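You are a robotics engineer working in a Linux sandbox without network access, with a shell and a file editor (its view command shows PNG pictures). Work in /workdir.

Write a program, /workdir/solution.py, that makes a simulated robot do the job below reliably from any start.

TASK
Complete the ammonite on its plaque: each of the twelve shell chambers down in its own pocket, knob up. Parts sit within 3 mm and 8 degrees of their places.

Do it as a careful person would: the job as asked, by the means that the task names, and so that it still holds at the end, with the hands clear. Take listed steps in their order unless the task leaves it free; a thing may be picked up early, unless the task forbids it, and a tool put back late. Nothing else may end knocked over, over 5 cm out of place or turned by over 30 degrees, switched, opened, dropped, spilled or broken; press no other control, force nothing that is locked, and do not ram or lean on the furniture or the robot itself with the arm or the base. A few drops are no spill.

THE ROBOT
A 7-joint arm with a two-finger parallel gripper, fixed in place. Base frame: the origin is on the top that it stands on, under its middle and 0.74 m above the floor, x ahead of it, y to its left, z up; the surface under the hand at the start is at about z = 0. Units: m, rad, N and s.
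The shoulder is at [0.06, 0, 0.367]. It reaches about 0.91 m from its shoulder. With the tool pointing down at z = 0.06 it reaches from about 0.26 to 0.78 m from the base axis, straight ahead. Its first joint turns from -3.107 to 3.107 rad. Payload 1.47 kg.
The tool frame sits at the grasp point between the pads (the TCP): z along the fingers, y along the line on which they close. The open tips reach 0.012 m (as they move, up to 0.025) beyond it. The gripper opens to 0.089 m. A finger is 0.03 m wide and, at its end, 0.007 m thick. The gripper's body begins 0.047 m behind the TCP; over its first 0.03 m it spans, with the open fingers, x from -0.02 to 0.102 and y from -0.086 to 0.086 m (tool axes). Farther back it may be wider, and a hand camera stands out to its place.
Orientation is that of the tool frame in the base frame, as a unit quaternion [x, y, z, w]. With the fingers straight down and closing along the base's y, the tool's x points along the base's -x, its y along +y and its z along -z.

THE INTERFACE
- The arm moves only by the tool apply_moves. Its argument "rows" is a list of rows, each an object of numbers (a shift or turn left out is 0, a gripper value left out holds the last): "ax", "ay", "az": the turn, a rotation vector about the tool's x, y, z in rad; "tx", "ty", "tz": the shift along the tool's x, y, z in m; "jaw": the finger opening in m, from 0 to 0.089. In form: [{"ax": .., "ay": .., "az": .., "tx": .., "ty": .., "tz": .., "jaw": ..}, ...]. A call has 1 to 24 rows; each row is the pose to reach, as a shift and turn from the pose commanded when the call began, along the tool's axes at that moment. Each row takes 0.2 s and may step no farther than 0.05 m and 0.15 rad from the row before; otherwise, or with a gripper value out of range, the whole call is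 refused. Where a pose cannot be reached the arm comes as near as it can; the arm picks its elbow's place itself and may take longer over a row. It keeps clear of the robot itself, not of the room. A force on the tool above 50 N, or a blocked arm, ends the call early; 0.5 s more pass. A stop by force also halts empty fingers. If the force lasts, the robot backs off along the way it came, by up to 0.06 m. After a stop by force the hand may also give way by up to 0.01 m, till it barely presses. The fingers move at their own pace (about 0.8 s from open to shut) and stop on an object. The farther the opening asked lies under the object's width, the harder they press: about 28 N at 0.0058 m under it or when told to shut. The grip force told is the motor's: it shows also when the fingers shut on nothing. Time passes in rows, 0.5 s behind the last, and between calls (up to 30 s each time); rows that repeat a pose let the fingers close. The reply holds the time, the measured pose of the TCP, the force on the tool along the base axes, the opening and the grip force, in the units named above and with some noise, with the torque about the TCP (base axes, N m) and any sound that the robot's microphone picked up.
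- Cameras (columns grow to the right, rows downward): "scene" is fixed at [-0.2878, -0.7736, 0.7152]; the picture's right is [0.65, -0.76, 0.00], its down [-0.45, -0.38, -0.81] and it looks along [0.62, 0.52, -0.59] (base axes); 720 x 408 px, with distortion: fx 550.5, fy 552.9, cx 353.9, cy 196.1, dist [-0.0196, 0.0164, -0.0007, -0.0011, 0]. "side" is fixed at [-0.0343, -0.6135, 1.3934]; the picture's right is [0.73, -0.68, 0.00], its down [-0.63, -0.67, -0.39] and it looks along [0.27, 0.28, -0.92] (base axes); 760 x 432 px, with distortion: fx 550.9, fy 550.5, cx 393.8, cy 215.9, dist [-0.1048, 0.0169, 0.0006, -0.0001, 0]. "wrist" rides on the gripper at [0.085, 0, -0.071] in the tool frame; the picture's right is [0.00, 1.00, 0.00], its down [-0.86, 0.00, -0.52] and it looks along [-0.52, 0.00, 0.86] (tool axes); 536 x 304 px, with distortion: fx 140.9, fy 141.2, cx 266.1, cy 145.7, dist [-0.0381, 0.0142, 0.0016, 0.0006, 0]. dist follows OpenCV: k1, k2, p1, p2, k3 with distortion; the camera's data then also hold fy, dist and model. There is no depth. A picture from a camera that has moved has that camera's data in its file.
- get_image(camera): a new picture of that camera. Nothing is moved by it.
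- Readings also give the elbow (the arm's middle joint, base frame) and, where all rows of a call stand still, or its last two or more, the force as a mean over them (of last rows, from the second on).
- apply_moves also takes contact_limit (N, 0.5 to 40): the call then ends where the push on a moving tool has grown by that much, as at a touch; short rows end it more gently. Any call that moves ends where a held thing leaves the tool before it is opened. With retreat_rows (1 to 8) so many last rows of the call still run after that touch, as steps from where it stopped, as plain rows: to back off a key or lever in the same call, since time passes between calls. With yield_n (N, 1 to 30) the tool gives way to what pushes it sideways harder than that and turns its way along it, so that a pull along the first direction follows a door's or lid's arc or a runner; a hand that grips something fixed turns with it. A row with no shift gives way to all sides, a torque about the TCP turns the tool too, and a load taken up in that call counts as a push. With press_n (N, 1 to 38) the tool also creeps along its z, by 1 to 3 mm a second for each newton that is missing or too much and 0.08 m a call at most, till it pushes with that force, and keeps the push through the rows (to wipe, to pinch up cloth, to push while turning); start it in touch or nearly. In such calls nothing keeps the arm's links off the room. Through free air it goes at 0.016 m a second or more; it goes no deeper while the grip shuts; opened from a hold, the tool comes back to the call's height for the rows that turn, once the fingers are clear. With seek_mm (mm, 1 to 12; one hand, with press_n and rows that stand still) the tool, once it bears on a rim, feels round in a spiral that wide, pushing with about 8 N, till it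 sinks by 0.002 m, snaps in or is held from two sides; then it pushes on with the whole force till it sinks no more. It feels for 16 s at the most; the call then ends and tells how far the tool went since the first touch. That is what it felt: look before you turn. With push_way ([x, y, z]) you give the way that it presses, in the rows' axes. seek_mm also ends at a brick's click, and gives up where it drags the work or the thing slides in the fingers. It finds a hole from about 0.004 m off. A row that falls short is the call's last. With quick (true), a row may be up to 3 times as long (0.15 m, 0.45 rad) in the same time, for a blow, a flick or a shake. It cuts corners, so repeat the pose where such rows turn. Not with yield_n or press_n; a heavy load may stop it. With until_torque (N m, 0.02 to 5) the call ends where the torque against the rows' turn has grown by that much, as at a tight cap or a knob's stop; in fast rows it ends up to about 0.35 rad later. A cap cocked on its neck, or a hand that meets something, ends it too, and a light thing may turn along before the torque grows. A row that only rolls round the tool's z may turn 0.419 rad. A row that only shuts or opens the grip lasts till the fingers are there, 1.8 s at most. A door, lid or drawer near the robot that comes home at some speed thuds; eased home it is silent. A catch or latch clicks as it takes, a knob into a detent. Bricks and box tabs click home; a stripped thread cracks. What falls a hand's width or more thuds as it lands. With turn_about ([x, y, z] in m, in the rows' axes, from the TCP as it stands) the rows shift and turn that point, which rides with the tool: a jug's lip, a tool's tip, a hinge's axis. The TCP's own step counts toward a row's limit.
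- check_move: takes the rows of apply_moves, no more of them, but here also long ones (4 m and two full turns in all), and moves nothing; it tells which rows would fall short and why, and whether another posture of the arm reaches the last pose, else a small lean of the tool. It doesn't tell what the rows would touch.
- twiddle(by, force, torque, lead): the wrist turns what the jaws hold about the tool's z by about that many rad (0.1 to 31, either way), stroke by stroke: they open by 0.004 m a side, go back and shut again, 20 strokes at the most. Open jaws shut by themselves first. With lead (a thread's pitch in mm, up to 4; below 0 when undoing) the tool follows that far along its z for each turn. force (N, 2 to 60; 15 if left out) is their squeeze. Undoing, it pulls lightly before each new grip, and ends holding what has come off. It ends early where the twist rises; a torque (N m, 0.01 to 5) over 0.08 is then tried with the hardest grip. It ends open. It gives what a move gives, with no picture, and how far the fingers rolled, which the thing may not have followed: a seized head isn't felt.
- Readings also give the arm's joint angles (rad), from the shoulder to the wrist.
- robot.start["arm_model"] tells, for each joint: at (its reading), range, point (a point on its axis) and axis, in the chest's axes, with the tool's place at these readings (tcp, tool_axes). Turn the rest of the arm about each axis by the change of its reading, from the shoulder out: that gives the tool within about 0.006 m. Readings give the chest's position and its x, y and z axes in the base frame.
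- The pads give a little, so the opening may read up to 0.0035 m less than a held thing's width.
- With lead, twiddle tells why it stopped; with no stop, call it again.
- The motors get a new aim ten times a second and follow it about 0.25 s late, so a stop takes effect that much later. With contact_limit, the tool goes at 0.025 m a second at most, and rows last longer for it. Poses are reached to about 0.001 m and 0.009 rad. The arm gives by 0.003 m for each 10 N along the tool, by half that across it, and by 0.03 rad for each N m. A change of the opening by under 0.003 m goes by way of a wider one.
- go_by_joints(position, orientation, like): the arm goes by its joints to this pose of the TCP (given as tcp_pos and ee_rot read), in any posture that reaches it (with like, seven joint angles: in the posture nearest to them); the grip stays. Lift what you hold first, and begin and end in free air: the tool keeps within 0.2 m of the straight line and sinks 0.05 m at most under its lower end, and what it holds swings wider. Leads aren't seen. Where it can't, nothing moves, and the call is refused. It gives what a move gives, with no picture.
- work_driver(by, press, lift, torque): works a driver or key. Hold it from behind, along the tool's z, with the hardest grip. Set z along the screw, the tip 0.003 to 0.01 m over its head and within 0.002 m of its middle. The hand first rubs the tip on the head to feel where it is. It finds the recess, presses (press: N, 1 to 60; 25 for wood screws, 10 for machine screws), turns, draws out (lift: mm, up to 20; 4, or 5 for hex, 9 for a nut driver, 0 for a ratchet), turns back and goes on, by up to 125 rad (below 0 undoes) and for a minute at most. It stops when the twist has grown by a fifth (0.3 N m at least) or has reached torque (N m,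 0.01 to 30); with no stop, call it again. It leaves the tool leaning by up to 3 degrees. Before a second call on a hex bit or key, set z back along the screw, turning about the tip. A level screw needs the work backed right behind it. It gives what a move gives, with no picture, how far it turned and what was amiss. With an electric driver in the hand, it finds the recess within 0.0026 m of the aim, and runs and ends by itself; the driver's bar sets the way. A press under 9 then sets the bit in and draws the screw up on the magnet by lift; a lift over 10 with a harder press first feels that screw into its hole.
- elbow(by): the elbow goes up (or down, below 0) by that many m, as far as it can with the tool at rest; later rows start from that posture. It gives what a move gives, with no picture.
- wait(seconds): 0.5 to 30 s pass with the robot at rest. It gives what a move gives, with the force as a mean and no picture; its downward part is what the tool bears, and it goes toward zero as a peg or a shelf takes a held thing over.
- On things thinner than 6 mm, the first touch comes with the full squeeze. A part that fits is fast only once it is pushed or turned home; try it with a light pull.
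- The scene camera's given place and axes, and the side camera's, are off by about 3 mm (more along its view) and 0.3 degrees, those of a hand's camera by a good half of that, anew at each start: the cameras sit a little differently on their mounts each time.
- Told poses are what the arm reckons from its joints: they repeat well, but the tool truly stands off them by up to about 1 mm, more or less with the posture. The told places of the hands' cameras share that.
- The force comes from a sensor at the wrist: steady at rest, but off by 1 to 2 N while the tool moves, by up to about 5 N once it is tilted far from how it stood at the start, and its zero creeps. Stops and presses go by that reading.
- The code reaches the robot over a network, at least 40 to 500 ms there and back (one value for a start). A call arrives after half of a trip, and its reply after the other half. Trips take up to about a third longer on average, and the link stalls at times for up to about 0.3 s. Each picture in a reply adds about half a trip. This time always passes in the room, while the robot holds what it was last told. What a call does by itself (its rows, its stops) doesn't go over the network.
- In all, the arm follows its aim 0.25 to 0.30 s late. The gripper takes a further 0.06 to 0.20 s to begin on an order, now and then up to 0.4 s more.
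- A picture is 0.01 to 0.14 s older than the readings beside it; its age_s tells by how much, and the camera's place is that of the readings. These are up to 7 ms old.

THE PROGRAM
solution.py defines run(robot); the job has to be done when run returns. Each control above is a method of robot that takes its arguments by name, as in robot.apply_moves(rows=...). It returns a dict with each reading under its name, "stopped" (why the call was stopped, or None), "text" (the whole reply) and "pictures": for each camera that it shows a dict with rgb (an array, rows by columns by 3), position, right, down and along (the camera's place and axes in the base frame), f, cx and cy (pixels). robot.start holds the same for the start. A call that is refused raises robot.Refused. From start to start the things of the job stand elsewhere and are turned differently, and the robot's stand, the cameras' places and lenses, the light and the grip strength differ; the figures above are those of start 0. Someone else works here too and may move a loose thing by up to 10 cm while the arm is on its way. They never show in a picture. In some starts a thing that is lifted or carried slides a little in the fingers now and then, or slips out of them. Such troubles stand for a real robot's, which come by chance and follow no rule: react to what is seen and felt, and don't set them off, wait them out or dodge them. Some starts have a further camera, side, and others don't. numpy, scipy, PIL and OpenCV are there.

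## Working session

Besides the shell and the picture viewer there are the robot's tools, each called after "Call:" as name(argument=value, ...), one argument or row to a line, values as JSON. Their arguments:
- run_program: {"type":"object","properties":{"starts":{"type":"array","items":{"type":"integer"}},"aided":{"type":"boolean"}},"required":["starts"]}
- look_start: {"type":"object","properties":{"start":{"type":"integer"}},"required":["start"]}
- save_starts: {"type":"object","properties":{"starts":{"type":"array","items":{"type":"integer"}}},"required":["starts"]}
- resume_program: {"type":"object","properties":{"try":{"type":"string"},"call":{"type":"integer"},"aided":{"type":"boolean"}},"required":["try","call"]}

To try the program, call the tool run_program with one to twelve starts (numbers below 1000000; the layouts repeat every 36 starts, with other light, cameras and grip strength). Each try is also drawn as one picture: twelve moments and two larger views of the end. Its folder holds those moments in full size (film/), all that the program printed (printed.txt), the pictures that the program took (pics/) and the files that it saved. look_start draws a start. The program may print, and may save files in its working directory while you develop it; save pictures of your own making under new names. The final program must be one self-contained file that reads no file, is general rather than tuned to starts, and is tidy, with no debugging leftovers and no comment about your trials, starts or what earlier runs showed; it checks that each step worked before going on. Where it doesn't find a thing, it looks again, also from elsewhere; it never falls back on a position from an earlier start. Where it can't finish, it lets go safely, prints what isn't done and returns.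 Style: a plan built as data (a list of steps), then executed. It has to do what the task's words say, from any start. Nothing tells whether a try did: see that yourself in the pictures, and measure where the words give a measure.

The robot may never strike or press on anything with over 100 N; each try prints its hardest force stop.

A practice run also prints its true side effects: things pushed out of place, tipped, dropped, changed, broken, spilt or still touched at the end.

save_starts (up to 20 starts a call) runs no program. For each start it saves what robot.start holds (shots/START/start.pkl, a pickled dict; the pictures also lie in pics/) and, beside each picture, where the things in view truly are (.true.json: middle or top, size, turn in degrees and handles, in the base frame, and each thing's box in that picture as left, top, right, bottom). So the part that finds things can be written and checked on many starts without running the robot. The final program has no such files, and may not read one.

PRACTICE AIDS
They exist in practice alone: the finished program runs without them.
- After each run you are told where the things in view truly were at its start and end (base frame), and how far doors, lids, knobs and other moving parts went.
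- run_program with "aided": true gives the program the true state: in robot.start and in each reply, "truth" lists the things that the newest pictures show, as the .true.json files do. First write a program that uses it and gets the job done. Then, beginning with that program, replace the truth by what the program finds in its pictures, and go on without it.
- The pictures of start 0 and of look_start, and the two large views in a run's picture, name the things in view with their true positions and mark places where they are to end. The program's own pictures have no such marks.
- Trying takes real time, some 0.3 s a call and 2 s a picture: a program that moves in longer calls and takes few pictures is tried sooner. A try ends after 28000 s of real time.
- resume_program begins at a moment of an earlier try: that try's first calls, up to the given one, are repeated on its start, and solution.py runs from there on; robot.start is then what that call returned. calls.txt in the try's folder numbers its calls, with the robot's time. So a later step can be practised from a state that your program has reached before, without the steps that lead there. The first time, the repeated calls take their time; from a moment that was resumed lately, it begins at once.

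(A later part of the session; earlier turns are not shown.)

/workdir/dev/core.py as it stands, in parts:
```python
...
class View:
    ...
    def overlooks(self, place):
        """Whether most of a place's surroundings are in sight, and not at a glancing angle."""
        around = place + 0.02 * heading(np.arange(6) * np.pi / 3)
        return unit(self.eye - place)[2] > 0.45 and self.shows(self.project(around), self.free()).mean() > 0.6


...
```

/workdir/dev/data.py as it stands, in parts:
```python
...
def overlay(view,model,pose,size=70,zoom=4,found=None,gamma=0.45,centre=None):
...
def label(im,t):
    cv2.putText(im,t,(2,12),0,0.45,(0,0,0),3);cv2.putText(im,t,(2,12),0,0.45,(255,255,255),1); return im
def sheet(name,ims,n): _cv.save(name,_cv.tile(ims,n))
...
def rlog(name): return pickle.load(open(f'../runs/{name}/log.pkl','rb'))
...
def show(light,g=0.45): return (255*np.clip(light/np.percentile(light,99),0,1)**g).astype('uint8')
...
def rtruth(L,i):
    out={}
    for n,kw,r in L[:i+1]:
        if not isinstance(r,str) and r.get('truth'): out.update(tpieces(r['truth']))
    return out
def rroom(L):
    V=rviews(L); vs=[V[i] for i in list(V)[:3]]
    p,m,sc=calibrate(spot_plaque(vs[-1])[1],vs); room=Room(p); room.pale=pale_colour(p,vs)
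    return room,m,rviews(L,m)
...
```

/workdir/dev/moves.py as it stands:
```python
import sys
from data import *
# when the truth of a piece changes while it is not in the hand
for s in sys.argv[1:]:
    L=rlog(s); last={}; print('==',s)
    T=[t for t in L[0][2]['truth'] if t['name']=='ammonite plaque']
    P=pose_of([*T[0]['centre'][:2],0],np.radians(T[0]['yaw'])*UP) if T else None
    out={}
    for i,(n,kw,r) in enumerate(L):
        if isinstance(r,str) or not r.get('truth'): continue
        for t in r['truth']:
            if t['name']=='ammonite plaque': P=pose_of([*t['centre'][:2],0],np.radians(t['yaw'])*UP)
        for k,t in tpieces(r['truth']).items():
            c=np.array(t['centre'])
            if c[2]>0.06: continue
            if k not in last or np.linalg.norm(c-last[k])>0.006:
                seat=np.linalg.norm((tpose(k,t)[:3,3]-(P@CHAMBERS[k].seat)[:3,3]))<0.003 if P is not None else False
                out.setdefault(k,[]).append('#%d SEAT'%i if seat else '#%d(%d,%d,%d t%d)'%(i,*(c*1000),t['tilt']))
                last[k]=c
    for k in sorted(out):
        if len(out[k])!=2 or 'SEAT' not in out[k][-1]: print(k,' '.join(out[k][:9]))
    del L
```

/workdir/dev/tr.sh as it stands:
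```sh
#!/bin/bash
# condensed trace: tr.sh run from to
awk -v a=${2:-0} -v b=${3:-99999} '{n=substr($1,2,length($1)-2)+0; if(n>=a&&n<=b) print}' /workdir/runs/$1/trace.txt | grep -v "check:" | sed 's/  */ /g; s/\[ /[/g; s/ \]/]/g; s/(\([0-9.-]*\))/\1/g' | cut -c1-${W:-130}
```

Call:
run_program(
  starts=[44,61,40,64,46,54,39,59,71,42],
  aided=true,
)

```text
start 44: the program ran to its end; ended at 1348 s after 815 calls; force stops 0; side effects: none; picture: runs/012_start44/film.png
truly, at the start (base frame, m): shell chamber middle [0.399, -0.679, 0.024], turned -145.0 degrees; shell chamber middle [0.228, 0.125, 0.009], turned -17.0 degrees; shell chamber middle [0.462, -0.156, 0.024], turned -20.0 degrees; shell chamber middle [-0.004, -0.475, 0.015], turned -111.0 degrees; shell chamber middle [0.284, 0.0, 0.024], turned 98.0 degrees; shell chamber middle [0.263, -0.472, 0.024], turned -121.0 degrees; shell chamber middle [0.428, 0.014, 0.024], turned -9.0 degrees; shell chamber middle [0.173, -0.542, 0.024], turned 14.0 degrees; shell chamber middle [0.307, 0.063, 0.024], turned -90.0 degrees; shell chamber middle [0.463, -0.375, 0.024], turned 29.0 degrees; shell chamber middle [0.373, -0.53, 0.024], turned -168.0 degrees; shell chamber middle [0.295, -0.109, 0.024], turned -159.0 degrees
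truly, at the end (base frame, m): shell chamber middle [0.375, -0.093, 0.024], turned -117.0 degrees; shell chamber middle [0.396, -0.101, 0.024], turned -104.0 degrees; shell chamber middle [0.244, -0.281, 0.038], turned -90.0 degrees; shell chamber middle [0.224, -0.295, 0.038], turned -91.0 degrees; shell chamber middle [0.217, -0.326, 0.038], turned -90.0 degrees; shell chamber middle [0.222, -0.359, 0.038], turned -90.0 degrees; shell chamber middle [0.243, -0.379, 0.038], turned -89.0 degrees; shell chamber middle [0.286, -0.383, 0.038], turned -90.0 degrees; shell chamber middle [0.322, -0.371, 0.038], turned -90.0 degrees; shell chamber middle [0.341, -0.339, 0.038], turned -90.0 degrees; shell chamber middle [0.342, -0.285, 0.038], turned -90.0 degrees; shell chamber middle [0.322, -0.246, 0.038], turned -90.0 degrees; ammonite plaque middle [0.285, -0.3, 0.02], turned -90.0 degrees; fossil project board middle [0.295, -0.3, 0.005], turned -90.0 degrees
Could not find the chambers: there is no sign of chambers [11].
Could not set chamber 2: there is no sign of chambers [2].
Could not set chamber 2 after all: it has taken too long.
Could not set chamber 1 again: it has taken too long.
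Could not set chamber 1 after all: it has taken too long.
Could not set chamber 2 after all: it has taken too long.
Could not set chamber 1 after all: it has taken too long.
Could not set chamber 2 after all: it has taken too long.
Not done: chambers [1, 2] are not in their pockets.

start 61: the program ran to its end; ended at 1351 s after 711 calls; force stops 0; side effects: none; picture: runs/012_start61/film.png
truly, at the start (base frame, m): shell chamber middle [0.193, -0.306, 0.024], turned -89.0 degrees; shell chamber middle [0.607, -0.455, 0.024], turned -175.0 degrees; shell chamber middle [0.698, -0.462, 0.024], turned -79.0 degrees; shell chamber middle [0.265, -0.461, 0.024], turned -18.0 degrees; shell chamber middle [0.754, -0.182, 0.024], turned 60.0 degrees; shell chamber middle [0.066, -0.385, 0.024], turned 98.0 degrees; shell chamber middle [0.682, -0.32, 0.024], turned 1.0 degrees; shell chamber middle [0.103, -0.283, 0.024], turned -7.0 degrees; shell chamber middle [0.633, -0.228, 0.024], turned 41.0 degrees; shell chamber middle [0.258, -0.31, 0.024], turned -30.0 degrees; shell chamber middle [0.402, -0.472, 0.022], turned -16.0 degrees; shell chamber middle [0.798, -0.29, 0.024], turned 40.0 degrees
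truly, at the end (base frame, m): shell chamber middle [0.446, -0.287, 0.046], turned 159.0 degrees; shell chamber middle [0.471, -0.273, 0.038], turned 179.0 degrees; shell chamber middle [0.468, -0.243, 0.038], turned -180.0 degrees; shell chamber middle [0.455, -0.224, 0.038], turned -180.0 degrees; shell chamber middle [0.424, -0.216, 0.038], turned 180.0 degrees; shell chamber middle [0.392, -0.222, 0.038], turned 180.0 degrees; shell chamber middle [0.372, -0.243, 0.038], turned -180.0 degrees; shell chamber middle [0.367, -0.286, 0.038], turned 179.0 degrees; shell chamber middle [0.379, -0.322, 0.038], turned 180.0 degrees; shell chamber middle [0.412, -0.342, 0.038], turned -180.0 degrees; shell chamber middle [0.466, -0.342, 0.038], turned -180.0 degrees; shell chamber middle [0.504, -0.321, 0.038], turned 180.0 degrees; ammonite plaque middle [0.45, -0.285, 0.02], turned -180.0 degrees; fossil project board middle [0.45, -0.295, 0.005], turned -180.0 degrees
Could not set chamber 1: there is no sign of chambers [1].
Could not set chamber 1 after all: there is no sign of chambers [1].
Could not set chamber 1 after all: it has taken too long.
Could not set chamber 1 after all: it has taken too long.
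Not done: chambers [1] are not in their pockets.

start 40: the program ran to its end; ended at 703 s after 466 calls; force stops 0; side effects: none; picture: runs/012_start40/film.png
truly, at the start (base frame, m): shell chamber middle [0.5, -0.346, 0.009], turned 86.0 degrees; shell chamber middle [0.457, 0.175, 0.024], turned -102.0 degrees; shell chamber middle [0.483, 0.089, 0.015], turned 155.0 degrees; shell chamber middle [0.356, -0.484, 0.024], turned -89.0 degrees; shell chamber middle [0.402, 0.042, 0.024], turned 72.0 degrees; shell chamber middle [0.376, -0.342, 0.024], turned 122.0 degrees; shell chamber middle [0.301, 0.218, 0.024], turned -77.0 degrees; shell chamber middle [0.299, -0.4, 0.024], turned 134.0 degrees; shell chamber middle [0.186, 0.046, 0.024], turned -175.0 degrees; shell chamber middle [0.495, -0.246, 0.015], turned -121.0 degrees; shell chamber middle [0.435, -0.488, 0.024], turned 56.0 degrees; shell chamber middle [0.29, 0.05, 0.024], turned -110.0 degrees; ammonite plaque middle [0.285, -0.15, 0.02], turned -90.0 degrees; fossil project board middle [0.295, -0.15, 0.005], turned -90.0 degrees; orange t-shirt middle [0.36, 0.373, 0.022], its own corners (two of the hem, then the upper outer ends) [[0.336, 0.424, 0.003], [0.366, 0.369, 0.002], [0.298, 0.341, 0.001], [0.475, 0.417, 0.002]], the middle of its top edge [0.395, 0.328, 0.002], 22% lying open
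truly, at the end (base frame, m): shell chamber middle [0.294, -0.138, 0.038], turned -91.0 degrees; shell chamber middle [0.273, -0.129, 0.038], turned -90.0 degrees; shell chamber middle [0.244, -0.131, 0.038], turned -89.0 degrees; shell chamber middle [0.224, -0.145, 0.038], turned -90.0 degrees; shell chamber middle [0.216, -0.176, 0.038], turned -90.0 degrees; shell chamber middle [0.222, -0.209, 0.038], turned -90.0 degrees; shell chamber middle [0.244, -0.229, 0.038], turned -90.0 degrees; shell chamber middle [0.286, -0.234, 0.038], turned -90.0 degrees; shell chamber middle [0.322, -0.221, 0.038], turned -90.0 degrees; shell chamber middle [0.342, -0.189, 0.038], turned -90.0 degrees; shell chamber middle [0.341, -0.134, 0.038], turned -91.0 degrees; shell chamber middle [0.322, -0.096, 0.038], turned -90.0 degrees; ammonite plaque middle [0.285, -0.15, 0.02], turned -90.0 degrees; fossil project board middle [0.295, -0.15, 0.005], turned -90.0 degrees
All twelve chambers are in their pockets.

start 64: the program ran to its end; ended at 1054 s after 591 calls; force stops 0; side effects: none; picture: runs/012_start64/film.png
truly, at the start (base frame, m): shell chamber middle [0.729, 0.255, 0.024], turned -116.0 degrees; shell chamber middle [-0.07, 0.242, 0.013], turned 76.0 degrees; shell chamber middle [0.416, 0.442, 0.024], turned -99.0 degrees; shell chamber middle [0.563, 0.478, 0.019], turned -20.0 degrees; shell chamber middle [0.158, 0.275, 0.024], turned 60.0 degrees; shell chamber middle [0.571, 0.362, 0.024], turned 98.0 degrees; shell chamber middle [0.111, 0.423, 0.024], turned 43.0 degrees; shell chamber middle [0.755, 0.335, 0.02], turned -159.0 degrees; shell chamber middle [0.424, 0.066, 0.015], turned 23.0 degrees; shell chamber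 middle [0.583, 0.138, 0.024], turned -1.0 degrees; shell chamber middle [0.666, 0.265, 0.024], turned 87.0 degrees; shell chamber middle [0.019, 0.312, 0.024], turned -82.0 degrees; orange t-shirt middle [-0.173, 0.36, 0.022], its own corners (two of the hem, then the upper outer ends) [[-0.223, 0.337, 0.003], [-0.169, 0.366, 0.002], [-0.141, 0.298, 0.001], [-0.217, 0.475, 0.002]], the middle of its top edge [-0.128, 0.395, 0.002], 22% lying open; ammonite plaque middle [0.35, 0.285, 0.02], turned 0.0 degrees; fossil project board middle [0.35, 0.295, 0.005], turned 0.0 degrees
truly, at the end (base frame, m): shell chamber middle [0.339, 0.293, 0.038], turned 0.0 degrees; shell chamber middle [0.33, 0.272, 0.038], turned 1.0 degrees; shell chamber middle [0.331, 0.243, 0.038], turned -1.0 degrees; shell chamber middle [0.345, 0.224, 0.038], turned 0.0 degrees; shell chamber middle [0.376, 0.217, 0.038], turned 0.0 degrees; shell chamber middle [0.408, 0.222, 0.038], turned 0.0 degrees; shell chamber middle [0.429, 0.243, 0.038], turned -1.0 degrees; shell chamber middle [0.434, 0.286, 0.038], turned 0.0 degrees; shell chamber middle [0.422, 0.322, 0.038], turned 0.0 degrees; shell chamber middle [0.389, 0.341, 0.038], turned 0.0 degrees; shell chamber middle [0.335, 0.342, 0.038], turned 0.0 degrees; shell chamber middle [0.296, 0.321, 0.038], turned 0.0 degrees; ammonite plaque middle [0.35, 0.285, 0.02], turned 0.0 degrees; fossil project board middle [0.35, 0.295, 0.005], turned 0.0 degrees
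REFUSED go_by_joints it found no way there; nothing moved
All twelve chambers are in their pockets.

start 46: the program ran to its end; ended at 893 s after 537 calls; force stops 0; side effects: none; picture: runs/012_start46/film.png
truly, at the start (base frame, m): shell chamber middle [0.215, -0.654, 0.024], turned 27.0 degrees; shell chamber middle [0.381, 0.006, 0.024], turned -150.0 degrees; shell chamber middle [0.501, -0.237, 0.011], turned 25.0 degrees; shell chamber middle [0.459, -0.446, 0.024], turned -167.0 degrees; shell chamber middle [0.315, -0.149, 0.024], turned 80.0 degrees; shell chamber middle [0.448, -0.557, 0.024], turned -158.0 degrees; shell chamber middle [0.452, -0.14, 0.024], turned -40.0 degrees; shell chamber middle [0.143, -0.637, 0.024], turned 142.0 degrees; shell chamber middle [0.23, -0.134, 0.024], turned 51.0 degrees; shell chamber middle [0.292, -0.55, 0.024], turned 60.0 degrees; shell chamber middle [0.214, -0.742, 0.024], turned 70.0 degrees; shell chamber middle [0.266, 0.012, 0.024], turned -8.0 degrees; ammonite plaque middle [0.285, -0.35, 0.02], turned -90.0 degrees; fossil project board middle [0.295, -0.35, 0.005], turned -90.0 degrees
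truly, at the end (base frame, m): shell chamber middle [0.293, -0.339, 0.038], turned -89.0 degrees; shell chamber middle [0.272, -0.33, 0.038], turned -90.0 degrees; shell chamber middle [0.243, -0.331, 0.038], turned -89.0 degrees; shell chamber middle [0.224, -0.344, 0.038], turned -90.0 degrees; shell chamber middle [0.217, -0.376, 0.038], turned -89.0 degrees; shell chamber middle [0.223, -0.409, 0.038], turned -90.0 degrees; shell chamber middle [0.244, -0.429, 0.038], turned -89.0 degrees; shell chamber middle [0.286, -0.433, 0.038], turned -90.0 degrees; shell chamber middle [0.322, -0.422, 0.038], turned -89.0 degrees; shell chamber middle [0.341, -0.389, 0.038], turned -90.0 degrees; shell chamber middle [0.342, -0.335, 0.038], turned -90.0 degrees; shell chamber middle [0.322, -0.296, 0.038], turned -90.0 degrees; ammonite plaque middle [0.285, -0.35, 0.02], turned -90.0 degrees; fossil project board middle [0.295, -0.35, 0.005], turned -90.0 degrees
All twelve chambers are in their pockets.

start 54: the program ran to its end; ended at 1337 s after 776 calls; force stops 0; side effects: none; picture: runs/012_start54/film.png
truly, at the start (base frame, m): shell chamber middle [0.174, -0.684, 0.024], turned -95.0 degrees; shell chamber middle [0.451, -0.235, 0.024], turned -86.0 degrees; shell chamber middle [0.215, 0.076, 0.024], turned -112.0 degrees; shell chamber middle [0.115, -0.444, 0.021], turned 130.0 degrees; shell chamber middle [0.365, 0.018, 0.024], turned 143.0 degrees; shell chamber middle [0.289, -0.673, 0.024], turned 162.0 degrees; shell chamber middle [0.501, -0.017, 0.015], turned -108.0 degrees; shell chamber middle [0.485, -0.604, 0.018], turned -131.0 degrees; shell chamber middle [0.313, -0.064, 0.024], turned 74.0 degrees;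 shell chamber middle [0.259, -0.533, 0.024], turned 82.0 degrees; shell chamber middle [0.143, -0.53, 0.024], turned 43.0 degrees; shell chamber middle [0.407, -0.066, 0.024], turned -8.0 degrees; ammonite plaque middle [0.285, -0.3, 0.02], turned -90.0 degrees; fossil project board middle [0.295, -0.3, 0.005], turned -90.0 degrees
truly, at the end (base frame, m): shell chamber middle [0.294, -0.288, 0.038], turned -92.0 degrees; shell chamber middle [0.273, -0.28, 0.038], turned -90.0 degrees; shell chamber middle [0.244, -0.281, 0.038], turned -88.0 degrees; shell chamber middle [0.224, -0.295, 0.038], turned -89.0 degrees; shell chamber middle [0.217, -0.326, 0.038], turned -90.0 degrees; shell chamber middle [0.223, -0.358, 0.038], turned -90.0 degrees; shell chamber middle [0.238, -0.246, 0.041], turned -174.0 degrees; shell chamber middle [0.287, -0.383, 0.038], turned -90.0 degrees; shell chamber middle [0.322, -0.372, 0.038], turned -90.0 degrees; shell chamber middle [0.341, -0.339, 0.038], turned -90.0 degrees; shell chamber middle [0.342, -0.284, 0.038], turned -90.0 degrees; shell chamber middle [0.322, -0.246, 0.038], turned -90.0 degrees; ammonite plaque middle [0.285, -0.3, 0.02], turned -90.0 degrees; fossil project board middle [0.295, -0.3, 0.005], turned -90.0 degrees
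Could not set chamber 7: there is no sign of chambers [7].
Could not set chamber 7 after all: it has taken too long.
Could not set chamber 7 after all: it has taken too long.
Could not set chamber 7 after all: it has taken too long.
Not done: chambers [7] are not in their pockets.

start 39: the program ran to its end; ended at 984 s after 610 calls; force stops 0; side effects: none; picture: runs/012_start39/film.png
truly, at the start (base frame, m): shell chamber middle [0.505, -0.392, 0.008], turned -94.0 degrees; shell chamber middle [0.243, 0.187, 0.024], turned -20.0 degrees; shell chamber middle [0.481, -0.108, 0.019], turned 104.0 degrees; shell chamber middle [0.168, -0.603, 0.019], turned 46.0 degrees; shell chamber middle [0.182, 0.105, 0.024], turned 150.0 degrees; shell chamber middle [0.481, -0.291, 0.02], turned -126.0 degrees; shell chamber middle [0.374, 0.047, 0.024], turned 79.0 degrees; shell chamber middle [0.267, -0.547, 0.024], turned 175.0 degrees; shell chamber middle [0.186, -0.004, 0.024], turned -175.0 degrees; shell chamber middle [0.441, -0.537, 0.024], turned -116.0 degrees; shell chamber middle [0.171, -0.417, 0.024], turned -1.0 degrees; shell chamber middle [0.482, 0.009, 0.021], turned 154.0 degrees; ammonite plaque middle [0.285, -0.2, 0.02], turned -90.0 degrees; fossil project board middle [0.295, -0.2, 0.005], turned -90.0 degrees
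truly, at the end (base frame, m): shell chamber middle [0.293, -0.189, 0.038], turned -90.0 degrees; shell chamber middle [0.272, -0.179, 0.038], turned -90.0 degrees; shell chamber middle [0.244, -0.18, 0.038], turned -90.0 degrees; shell chamber middle [0.224, -0.195, 0.038], turned -90.0 degrees; shell chamber middle [0.217, -0.225, 0.038], turned -90.0 degrees; shell chamber middle [0.222, -0.259, 0.038], turned -90.0 degrees; shell chamber middle [0.244, -0.279, 0.038], turned -90.0 degrees; shell chamber middle [0.286, -0.283, 0.038], turned -90.0 degrees; shell chamber middle [0.323, -0.272, 0.038], turned -89.0 degrees; shell chamber middle [0.341, -0.238, 0.038], turned -90.0 degrees; shell chamber middle [0.342, -0.184, 0.038], turned -89.0 degrees; shell chamber middle [0.321, -0.146, 0.038], turned -90.0 degrees; ammonite plaque middle [0.285, -0.2, 0.02], turned -90.0 degrees; fossil project board middle [0.295, -0.2, 0.005], turned -90.0 degrees
All twelve chambers are in their pockets.

start 59: the program ran to its end; ended at 638 s after 439 calls; force stops 0; side effects: none; picture: runs/012_start59/film.png
truly, at the start (base frame, m): shell chamber middle [0.466, -0.39, 0.024], turned -171.0 degrees; shell chamber middle [0.485, -0.178, 0.015], turned -130.0 degrees; shell chamber middle [0.443, 0.049, 0.024], turned -136.0 degrees; shell chamber middle [0.5, -0.315, 0.013], turned 94.0 degrees; shell chamber middle [0.374, 0.025, 0.024], turned 105.0 degrees; shell chamber middle [0.543, -0.252, 0.015], turned 33.0 degrees; shell chamber middle [0.452, -0.094, 0.024], turned 12.0 degrees; shell chamber middle [0.203, -0.61, 0.024], turned -9.0 degrees; shell chamber middle [0.186, -0.054, 0.024], turned -175.0 degrees; shell chamber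 middle [0.417, -0.466, 0.024], turned 48.0 degrees; shell chamber middle [0.421, -0.573, 0.024], turned 50.0 degrees; shell chamber middle [0.337, 0.118, 0.024], turned -89.0 degrees; ammonite plaque middle [0.285, -0.25, 0.02], turned -90.0 degrees; fossil project board middle [0.295, -0.25, 0.005], turned -90.0 degrees
truly, at the end (base frame, m): shell chamber middle [0.294, -0.239, 0.038], turned -90.0 degrees; shell chamber middle [0.272, -0.229, 0.038], turned -90.0 degrees; shell chamber middle [0.244, -0.23, 0.038], turned -90.0 degrees; shell chamber middle [0.224, -0.245, 0.038], turned -90.0 degrees; shell chamber middle [0.216, -0.275, 0.038], turned -89.0 degrees; shell chamber middle [0.222, -0.308, 0.038], turned -90.0 degrees; shell chamber middle [0.244, -0.329, 0.038], turned -89.0 degrees; shell chamber middle [0.286, -0.333, 0.038], turned -90.0 degrees; shell chamber middle [0.322, -0.321, 0.038], turned -90.0 degrees; shell chamber middle [0.342, -0.288, 0.038], turned -90.0 degrees; shell chamber middle [0.342, -0.235, 0.038], turned -90.0 degrees; shell chamber middle [0.322, -0.196, 0.038], turned -90.0 degrees; ammonite plaque middle [0.285, -0.25, 0.02], turned -90.0 degrees; fossil project board middle [0.295, -0.25, 0.005], turned -90.0 degrees
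All twelve chambers are in their pockets.

start 71: the program ran to its end; ended at 1327 s after 854 calls; force stops 0; side effects: none; picture: runs/012_start71/film.png
truly, at the start (base frame, m): shell chamber middle [0.267, -0.624, 0.024], turned 50.0 degrees; shell chamber middle [0.451, -0.171, 0.024], turned 22.0 degrees; shell chamber middle [0.462, -0.093, 0.024], turned 174.0 degrees; shell chamber middle [0.235, -0.432, 0.024], turned 139.0 degrees; shell chamber middle [0.182, 0.055, 0.024], turned 150.0 degrees; shell chamber middle [0.302, -0.453, 0.024], turned 8.0 degrees; shell chamber middle [0.514, 0.002, 0.015], turned -136.0 degrees; shell chamber middle [0.433, -0.432, 0.024], turned -48.0 degrees; shell chamber middle [0.186, -0.054, 0.024], turned -175.0 degrees; shell chamber middle [0.052, -0.347, 0.015], turned 62.0 degrees; shell chamber middle [0.482, -0.535, 0.02], turned -77.0 degrees; shell chamber middle [0.319, 0.056, 0.024], turned 75.0 degrees; ammonite plaque middle [0.285, -0.25, 0.02], turned -90.0 degrees; fossil project board middle [0.295, -0.25, 0.005], turned -90.0 degrees
truly, at the end (base frame, m): shell chamber middle [0.289, -0.228, 0.046], turned 27.0 degrees; shell chamber middle [0.347, -0.052, 0.024], turned -4.0 degrees; shell chamber middle [0.244, -0.231, 0.038], turned -92.0 degrees; shell chamber middle [0.224, -0.245, 0.038], turned -89.0 degrees; shell chamber middle [0.216, -0.276, 0.038], turned -91.0 degrees; shell chamber middle [0.302, -0.453, 0.024], turned 8.0 degrees; shell chamber middle [0.514, 0.002, 0.015], turned -136.0 degrees; shell chamber middle [0.433, -0.432, 0.024], turned -48.0 degrees; shell chamber middle [0.186, -0.054, 0.024], turned -175.0 degrees; shell chamber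 middle [0.052, -0.347, 0.015], turned 62.0 degrees; shell chamber middle [0.482, -0.535, 0.02], turned -78.0 degrees; shell chamber middle [0.319, 0.056, 0.024], turned 75.0 degrees; ammonite plaque middle [0.285, -0.25, 0.02], turned -90.0 degrees; fossil project board middle [0.295, -0.25, 0.005], turned -90.0 degrees
Could not set chamber 1: there is no sign of chambers [1].
Could not set chamber 2: it would not go in.
Could not set chamber 6: it has taken too long.
Could not set chamber 7: it has taken too long.
Could not set chamber 8: it has taken too long.
Could not set chamber 9: it has taken too long.
Could not set chamber 10: it has taken too long.
Could not set chamber 11: it has taken too long.
Could not set chamber 12: it has taken too long.
Could not set chamber 1 after all: it has taken too long.
Could not set chamber 2 after all: it has taken too long.
Could not set chamber 6 after all: it has taken too long.
Could not set chamber 7 after all: it has taken too long.
Could not set chamber 8 after all: it has taken too long.
Could not set chamber 9 after all: it has taken too long.
Could not set chamber 10 after all: it has taken too long.
Could not set chamber 11 after all: it has taken too long.
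Could not set chamber 12 after all: it has taken too long.
Could not set chamber 1 after all: it has taken too long.
Could not set chamber 2 after all: it has taken too long.
Could not set chamber 6 after all: it has taken too long.
Could not set chamber 7 after all: it has taken too long.
Could not set chamber 8 after all: it has taken too long.
Could not set chamber 9 after all: it has taken too long.
Could not set chamber 10 after all: it has taken too long.
Could not set chamber 11 after all: it has taken too long.
Could not set chamber 12 after all: it has taken too long.
Could not set chamber 1 after all: it has taken too long.
Could not set chamber 2 after all: it has taken too long.
Could not set chamber 6 after all: it has taken too long.
Could not set chamber 7 after all: it has taken too long.
Could not set chamber 8 after all: it has taken too long.
Could not set chamber 9 after all: it has taken too long.
Could not set chamber 10 after all: it has taken too long.
Could not set chamber 11 after all: it has taken too long.
Could not set chamber 12 after all: it has taken too long.
Not done: chambers [1, 2, 6, 7, 8, 9, 10, 11, 12] are not in their pockets.

start 42: the program ran to its end; ended at 1019 s after 627 calls; force stops 0; side effects: none; picture: runs/012_start42/film.png
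truly, at the start (base frame, m): shell chamber middle [0.153, -0.442, 0.024], turned -117.0 degrees; shell chamber middle [0.377, 0.064, 0.024], turned -119.0 degrees; shell chamber middle [0.415, 0.183, 0.024], turned 138.0 degrees; shell chamber middle [0.452, -0.359, 0.024], turned -21.0 degrees; shell chamber middle [0.298, -0.025, 0.024], turned -174.0 degrees; shell chamber middle [0.454, -0.193, 0.024], turned 54.0 degrees; shell chamber middle [0.486, -0.29, 0.019], turned -4.0 degrees; shell chamber middle [0.194, -0.599, 0.021], turned 70.0 degrees; shell chamber middle [0.186, -0.004, 0.024], turned -175.0 degrees; shell chamber middle [0.336, -0.568, 0.024], turned -13.0 degrees; shell chamber middle [0.439, -0.488, 0.024], turned 20.0 degrees; shell chamber middle [0.289, 0.108, 0.024], turned -65.0 degrees; ammonite plaque middle [0.285, -0.2, 0.02], turned -90.0 degrees; fossil project board middle [0.295, -0.2, 0.005], turned -90.0 degrees
truly, at the end (base frame, m): shell chamber middle [0.293, -0.188, 0.038], turned -90.0 degrees; shell chamber middle [0.273, -0.18, 0.038], turned -89.0 degrees; shell chamber middle [0.244, -0.181, 0.038], turned -88.0 degrees; shell chamber middle [0.224, -0.195, 0.038], turned -90.0 degrees; shell chamber middle [0.217, -0.226, 0.038], turned -90.0 degrees; shell chamber middle [0.221, -0.259, 0.038], turned -90.0 degrees; shell chamber middle [0.243, -0.279, 0.038], turned -90.0 degrees; shell chamber middle [0.286, -0.283, 0.038], turned -90.0 degrees; shell chamber middle [0.322, -0.271, 0.038], turned -89.0 degrees; shell chamber middle [0.341, -0.239, 0.038], turned -90.0 degrees; shell chamber middle [0.342, -0.184, 0.038], turned -91.0 degrees; shell chamber middle [0.322, -0.146, 0.037], turned -90.0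 degrees; ammonite plaque middle [0.285, -0.2, 0.02], turned -90.0 degrees; fossil project board middle [0.295, -0.2, 0.005], turned -90.0 degrees
Could not find the chambers: there is no sign of chambers [1].
All twelve chambers are in their pockets.
```

```bash
cd /workdir/dev; export OMP_NUM_THREADS=1; timeout 300 python moves.py 012_start{44,61,54,71}; cat > ev.sh <<'E'
#!/bin/bash
# events only
W=${W:-110} /workdir/dev/tr.sh $1 ${2:-0} ${3:-99999} | grep -E "SLIP|FORCED|STOPPED|TROUBLE|EXC|reset|calls" 
E
for s in 61 54 71 44; do echo == $s; ./ev.sh 012_start$s | grep -v "too long" | cut -c1-90; done
```

```text
== 012_start44
0 #0(399,-679,24 t0) #204(294,-289,44 t0) #205 SEAT #759(371,-105,24 t1) #785(375,-93,24 t1)
1 #0(228,125,9 t107) #226(295,-561,38 t41) #227(296,-547,35 t0) #650(318,-297,49 t0) #759(397,-101,34 t3) #760(394,-99,24 t0)
2 #0(462,-156,24 t0) #388(405,-237,38 t0) #405(395,-103,24 t1) #424(244,-280,45 t1) #425 SEAT
3 #0(-4,-475,15 t0) #439(225,-295,45 t0) #450 SEAT
6 #0(428,14,24 t0) #492(430,-302,24 t0) #508 SEAT
8 #0(307,63,24 t0) #542(323,-371,45 t0) #543 SEAT
9 #0(463,-375,24 t0) #557(341,-339,45 t0) #558 SEAT
10 #0(373,-530,24 t0) #38(314,-560,24 t0) #39(307,-563,24 t0) #650 SEAT
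== 012_start61
0 #0(193,-306,24 t0) #128(433,-284,46 t0) #529(446,-287,46 t0)
2 #0(698,-462,24 t0) #275(187,-392,24 t1) #300 SEAT
5 #0(66,-385,24 t0) #354(409,-346,43 t18) #369(130,-399,24 t1) #391 SEAT
9 #0(258,-310,24 t0) #457(412,-342,45 t0) #458 SEAT
10 #0(402,-472,22 t16) #476(198,-395,24 t0) #497 SEAT
11 #0(798,-290,24 t0) #510(186,-395,24 t0) #529(408,-299,59 t90) #544(246,-342,39 t27) #546(244,-344,32 t24) #547(249,-349,24 t0) #566 SEAT
== 012_start54
0 #0(174,-684,24 t0) #152(294,-290,45 t0) #154 SEAT
3 #0(115,-444,21 t22) #197(397,-503,27 t12) #217 SEAT
6 #0(501,-17,15 t0) #259(239,-246,41 t112)
7 #0(485,-604,18 t17) #522(398,-505,24 t1) #542 SEAT
9 #0(259,-533,24 t0) #569(372,-385,42 t13) #584(298,-500,24 t0) #603(342,-339,44 t1) #605 SEAT
10 #0(143,-530,24 t0) #620(342,-284,45 t0) #624 SEAT
11 #0(407,-66,24 t0) #639(322,-246,45 t0) #640 SEAT
== 012_start71
0 #0(267,-624,24 t0) #170(282,-228,46 t0) #798(288,-228,46 t0)
1 #0(451,-171,24 t0) #389(347,-50,24 t2)
2 #0(462,-93,24 t0) #796(243,-231,42 t0)
3 #0(235,-432,24 t0) #813(225,-245,45 t0) #815 SEAT
5 #0(302,-453,24 t0)
6 #0(514,2,15 t0)
7 #0(433,-432,24 t0)
8 #0(186,-54,24 t0)
9 #0(52,-347,15 t0)
10 #0(482,-535,20 t12)
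11 #0(319,56,24 t0)
== 61
[127] FORCED 0 [0.03 -0.02 0.]
[128] SLIPPED [415.6 -263.7 159.3] [440.44 -277.04 132.02]
[232] TROUBLE set chamber 1 there is no sign of chambers [1]
[353] FORCED 5 [0.05 0.06 0.]
[354] SLIPPED [401.3 -342.1 129.4] [409.44 -343.69 92.73]
[528] FORCED 11 [0.05 0. 0.]
[529] SLIPPED [404.1 -288. 126.4] [426.19 -289.31 96.41]
[651] TROUBLE set chamber 1 after all there is no sign of chambers [1]
[711] calls 712 clock 1350.7 cpu 336
== 54
[258] FORCED 6 [-0.04 -0.04 0.]
[259] SLIPPED [241.8 -262.3 152.8] [230.12 -276.95 119.73]
[512] TROUBLE set chamber 7 there is no sign of chambers [7]
[568] FORCED 9 [0.07 0.05 0.]
[569] SLIPPED [338.5 -365.8 144.] [349.93 -373.98 108.47]
[776] calls 777 clock 1336.9 cpu 451
== 71
[169] FORCED 0 [-0.03 -0.01 0.]
[170] SLIPPED [273.4 -219.4 101.7] [282.43 -227.34 64.74]
[370] TROUBLE set chamber 1 there is no sign of chambers [1]
[785] TROUBLE set chamber 2 it would not go in
[846] reset [-1.04 -0.27 -0.06 2.4 -0.02 1.01 0.01]
[854] calls 855 clock 1326.8 cpu 310
== 44
[192] TROUBLE find the chambers there is no sign of chambers [11]
[245] reset [-0.88 -0.27 0.02 2.4 0.01 1.01 -0.01]
[379] TROUBLE set chamber 2 there is no sign of chambers [2]
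[387] FORCED 2 [-0.07 0.11 0.]
[388] SLIPPED [399.7 -226.9 103.6] [404.37 -232.62 66.52]
[491] FORCED 6 [-0.01 0.14 0.]
[492] SLIPPED [428.8 -290.5 110.4] [435.48 -295.27 73.87]
[815] calls 816 clock 1347.9 cpu 453
```

```bash
cd /workdir/dev; export OMP_NUM_THREADS=1; W=120 ./tr.sh 012_start61 128 232 | grep -v "shell.* 0\.[012]" | head -24; echo;  W=120 ./tr.sh 012_start54 259 330 | grep -v "shell.* 0\.[012]" | head -20; echo;  W=120 ./tr.sh 012_start71 170 240 | grep -v "shell.* 0\.[012]" | head -16; echo; W=120 ./tr.sh 012_start44 205 270 | grep -v "shell.* 0\.[012]" | head -24
cat > show.py <<'E'
import sys
from data import *
# show.py run k from to : crops about the true place of piece k in the hand views
ims=[]
for spec in sys.argv[1:]:
    s,k,a,b=spec.split(':'); k,a,b=int(k),int(a),int(b); L=rlog(s); room,m,V=rroom(L); n=0
    for i in V:
        if a<=i<=b and n<6:
            t=rtruth(L,i)[k]; v=V[i]; c=np.array(t['centre'])
            if v.overlooks(c): ims.append(label(overlay(v,None,None,size=66,zoom=3,centre=c),f'{s[-2:]} #{i} k{k} t{t["tilt"]}')); n+=1
    ims+=[ims[0]*0]*(6-n)
sheet('d.png',ims,6)
E
timeout 200 python show.py 012_start61:0:129:232 012_start54:6:260:330 012_start71:0:171:260 012_start44:1:227:300
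```

```text
[128] SLIPPED [415.6 -263.7 159.3] [440.44 -277.04 132.02]
[134] inspect [0.44 -0.28] 2 [(0, 0.29, 2), (0, 0.18, 9), (0, 0.18, 0)]
[144] spots [(0.15, [576, -167]), (0.11, [512, -411]), (0.1, [330, -403]), (0.09, [523, -181]), (0.09, [336, -161])]
[144] shell [0.45 -0.29] 0.36 [0.43 -0.28]
[144] shell [0.41 -0.29] 0.35 [0.43 -0.28]
[150] inspect [0.43 -0.28] 2 [(0, 0.32, 1), (0, 0.29, 2), (0, 0.28, 1)]
[154] inspect [0.43 -0.28] 3 [(0, 0.43, 0), (0, 0.4, 2), (0, 0.3, 2)]
[159] inspect [0.43 -0.28] 4 []
[166] inspect [0.43 -0.28] 2 []
[173] inspect [0.45 -0.35] 2 []
[179] inspect [0.58 -0.17] 2 [(5, 0.1, 2), (5, 0.08, 14), (9, 0.08, 10)]
[185] inspect [0.51 -0.41] 2 [(9, 0.1, 30), (9, 0.09, 140), (9, 0.07, 30)]
[210] spots [(0.39, [877, -363]), (0.28, [975, -459]), (0.2, [926, -415]), (0.2, [928, -311]), (0.16, [127, -121]), (0.1
[216] inspect [0.13 -0.12] 2 [(9, 0.18, 87), (9, 0.15, 1), (5, 0.13, 134)]
[222] inspect [0.06 -0.47] 2 [(1, 0.25, 24), (9, 0.19, 5), (9, 0.16, 5)]
[232] TROUBLE set chamber 1 there is no sign of chambers [1]

[259] SLIPPED [241.8 -262.3 152.8] [230.12 -276.95 119.73]
[265] inspect [0.23 -0.28] 2 [(6, 0.34, 134), (6, 0.25, 126), (6, 0.24, 141)]
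[268] inspect [0.23 -0.28] 3 [(6, 0.35, 123), (6, 0.24, 135), (6, 0.22, 135)]
[277] spots [(0.25, [111, -116]), (0.17, [197, -238]), (0.16, [169, -186]), (0.14, [166, -419]), (0.11, [170, -284]), (0
[283] inspect [0.11 -0.12] 2 [(6, 0.15, 89), (9, 0.15, 2), (9, 0.14, 88)]
[283] shell [0.24 -0.26] 0.35 [0.22 -0.25]
[283] shell [0.2 -0.26] 0.33 [0.22 -0.25]
[283] shell [0.24 -0.22] 0.35 [0.22 -0.25]
[283] shell [0.2 -0.22] 0.32 [0.23 -0.25]
[289] inspect [0.23 -0.24] 2 [(6, 0.25, 133), (6, 0.23, 27), (6, 0.22, 131)]
[295] inspect [0.23 -0.24] 2 [(6, 0.24, 120), (6, 0.22, 121), (6, 0.16, 115)]
[302] inspect [0.23 -0.25] 2 [(6, 0.24, 130), (6, 0.21, 116), (6, 0.19, 136)]
[308] inspect [0.2 -0.24] 2 [(6, 0.15, 27), (9, 0.15, 140), (9, 0.14, 31)]
[314] inspect [0.17 -0.19] 2 [(9, 0.07, 3), (9, 0.05, 145), (9, 0.05, 137)]

[170] SLIPPED [273.4 -219.4 101.7] [282.43 -227.34 64.74]
[177] inspect [0.28 -0.23] 2 []
[186] spots [(0.36, [134, -120]), (0.22, [406, -378]), (0.19, [168, -372]), (0.13, [175, -229]), (0.13, [186, -178]), (0
[193] inspect [0.13 -0.12] 2 [(1, 0.28, 127), (1, 0.25, 30), (5, 0.23, 21)]
[199] inspect [0.41 -0.38] 2 [(1, 0.12, 8), (1, 0.12, 8), (9, 0.09, 152)]
[206] inspect [0.17 -0.37] 2 [(1, 0.15, 12), (5, 0.13, 3), (1, 0.13, 6)]
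[215] inspect [0.18 -0.23] 2 []

[205] probe (-1, 0, 0) [-0.01 0.25 -0.22 5.3 -5. -6.57] [-0.6, 0.5, 0.0]
[209] knob 0 0.77 [14] [-0.32 0.33 0.11]
[212] GRIP 1 bite 0.0 [0.97 -0. 0.26] [-32.45 0. 16.42] [0.23 0.72 0.08 -0.05 0.07 3.92]
[213] before grip 0.82 [75] 0.8 [-0.4 1.12 -0.91 10.7 -76.85 -14.7]
[215] gripped 0.0119 0.0108 [0.1, 0.2, -0.1] [-0.22 0.19 -0.55 -1.4 -0.61 0.99]
[225] aside [0.6 -1.17 0.11 -0.42 -0.99 2.73] 43 -4.228318901246602
[226] down [-0.3 -0.35 10.21 -4.96 0.02 1.64] [1.3, 0.3, 1.8]
[245] reset [-0.88 -0.27 0.02 2.4 0.01 1.01 -0.01]
[251] inspect [0.3 -0.56] 2 [(10, 0.8, 0), (1, 0.72, 8), (1, 0.71, 1)]
[255] inspect [0.3 -0.56] 3 [(10, 0.83, 1), (1, 0.65, 0), (6, 0.5, 3)]
[255] found 10 [301.28 -572.56 9.] -178 1
[265] spots [(0.26, [165, -432]), (0.17, [407, -430]), (0.13, [444, -684]), (0.1, [350, -695])]
```

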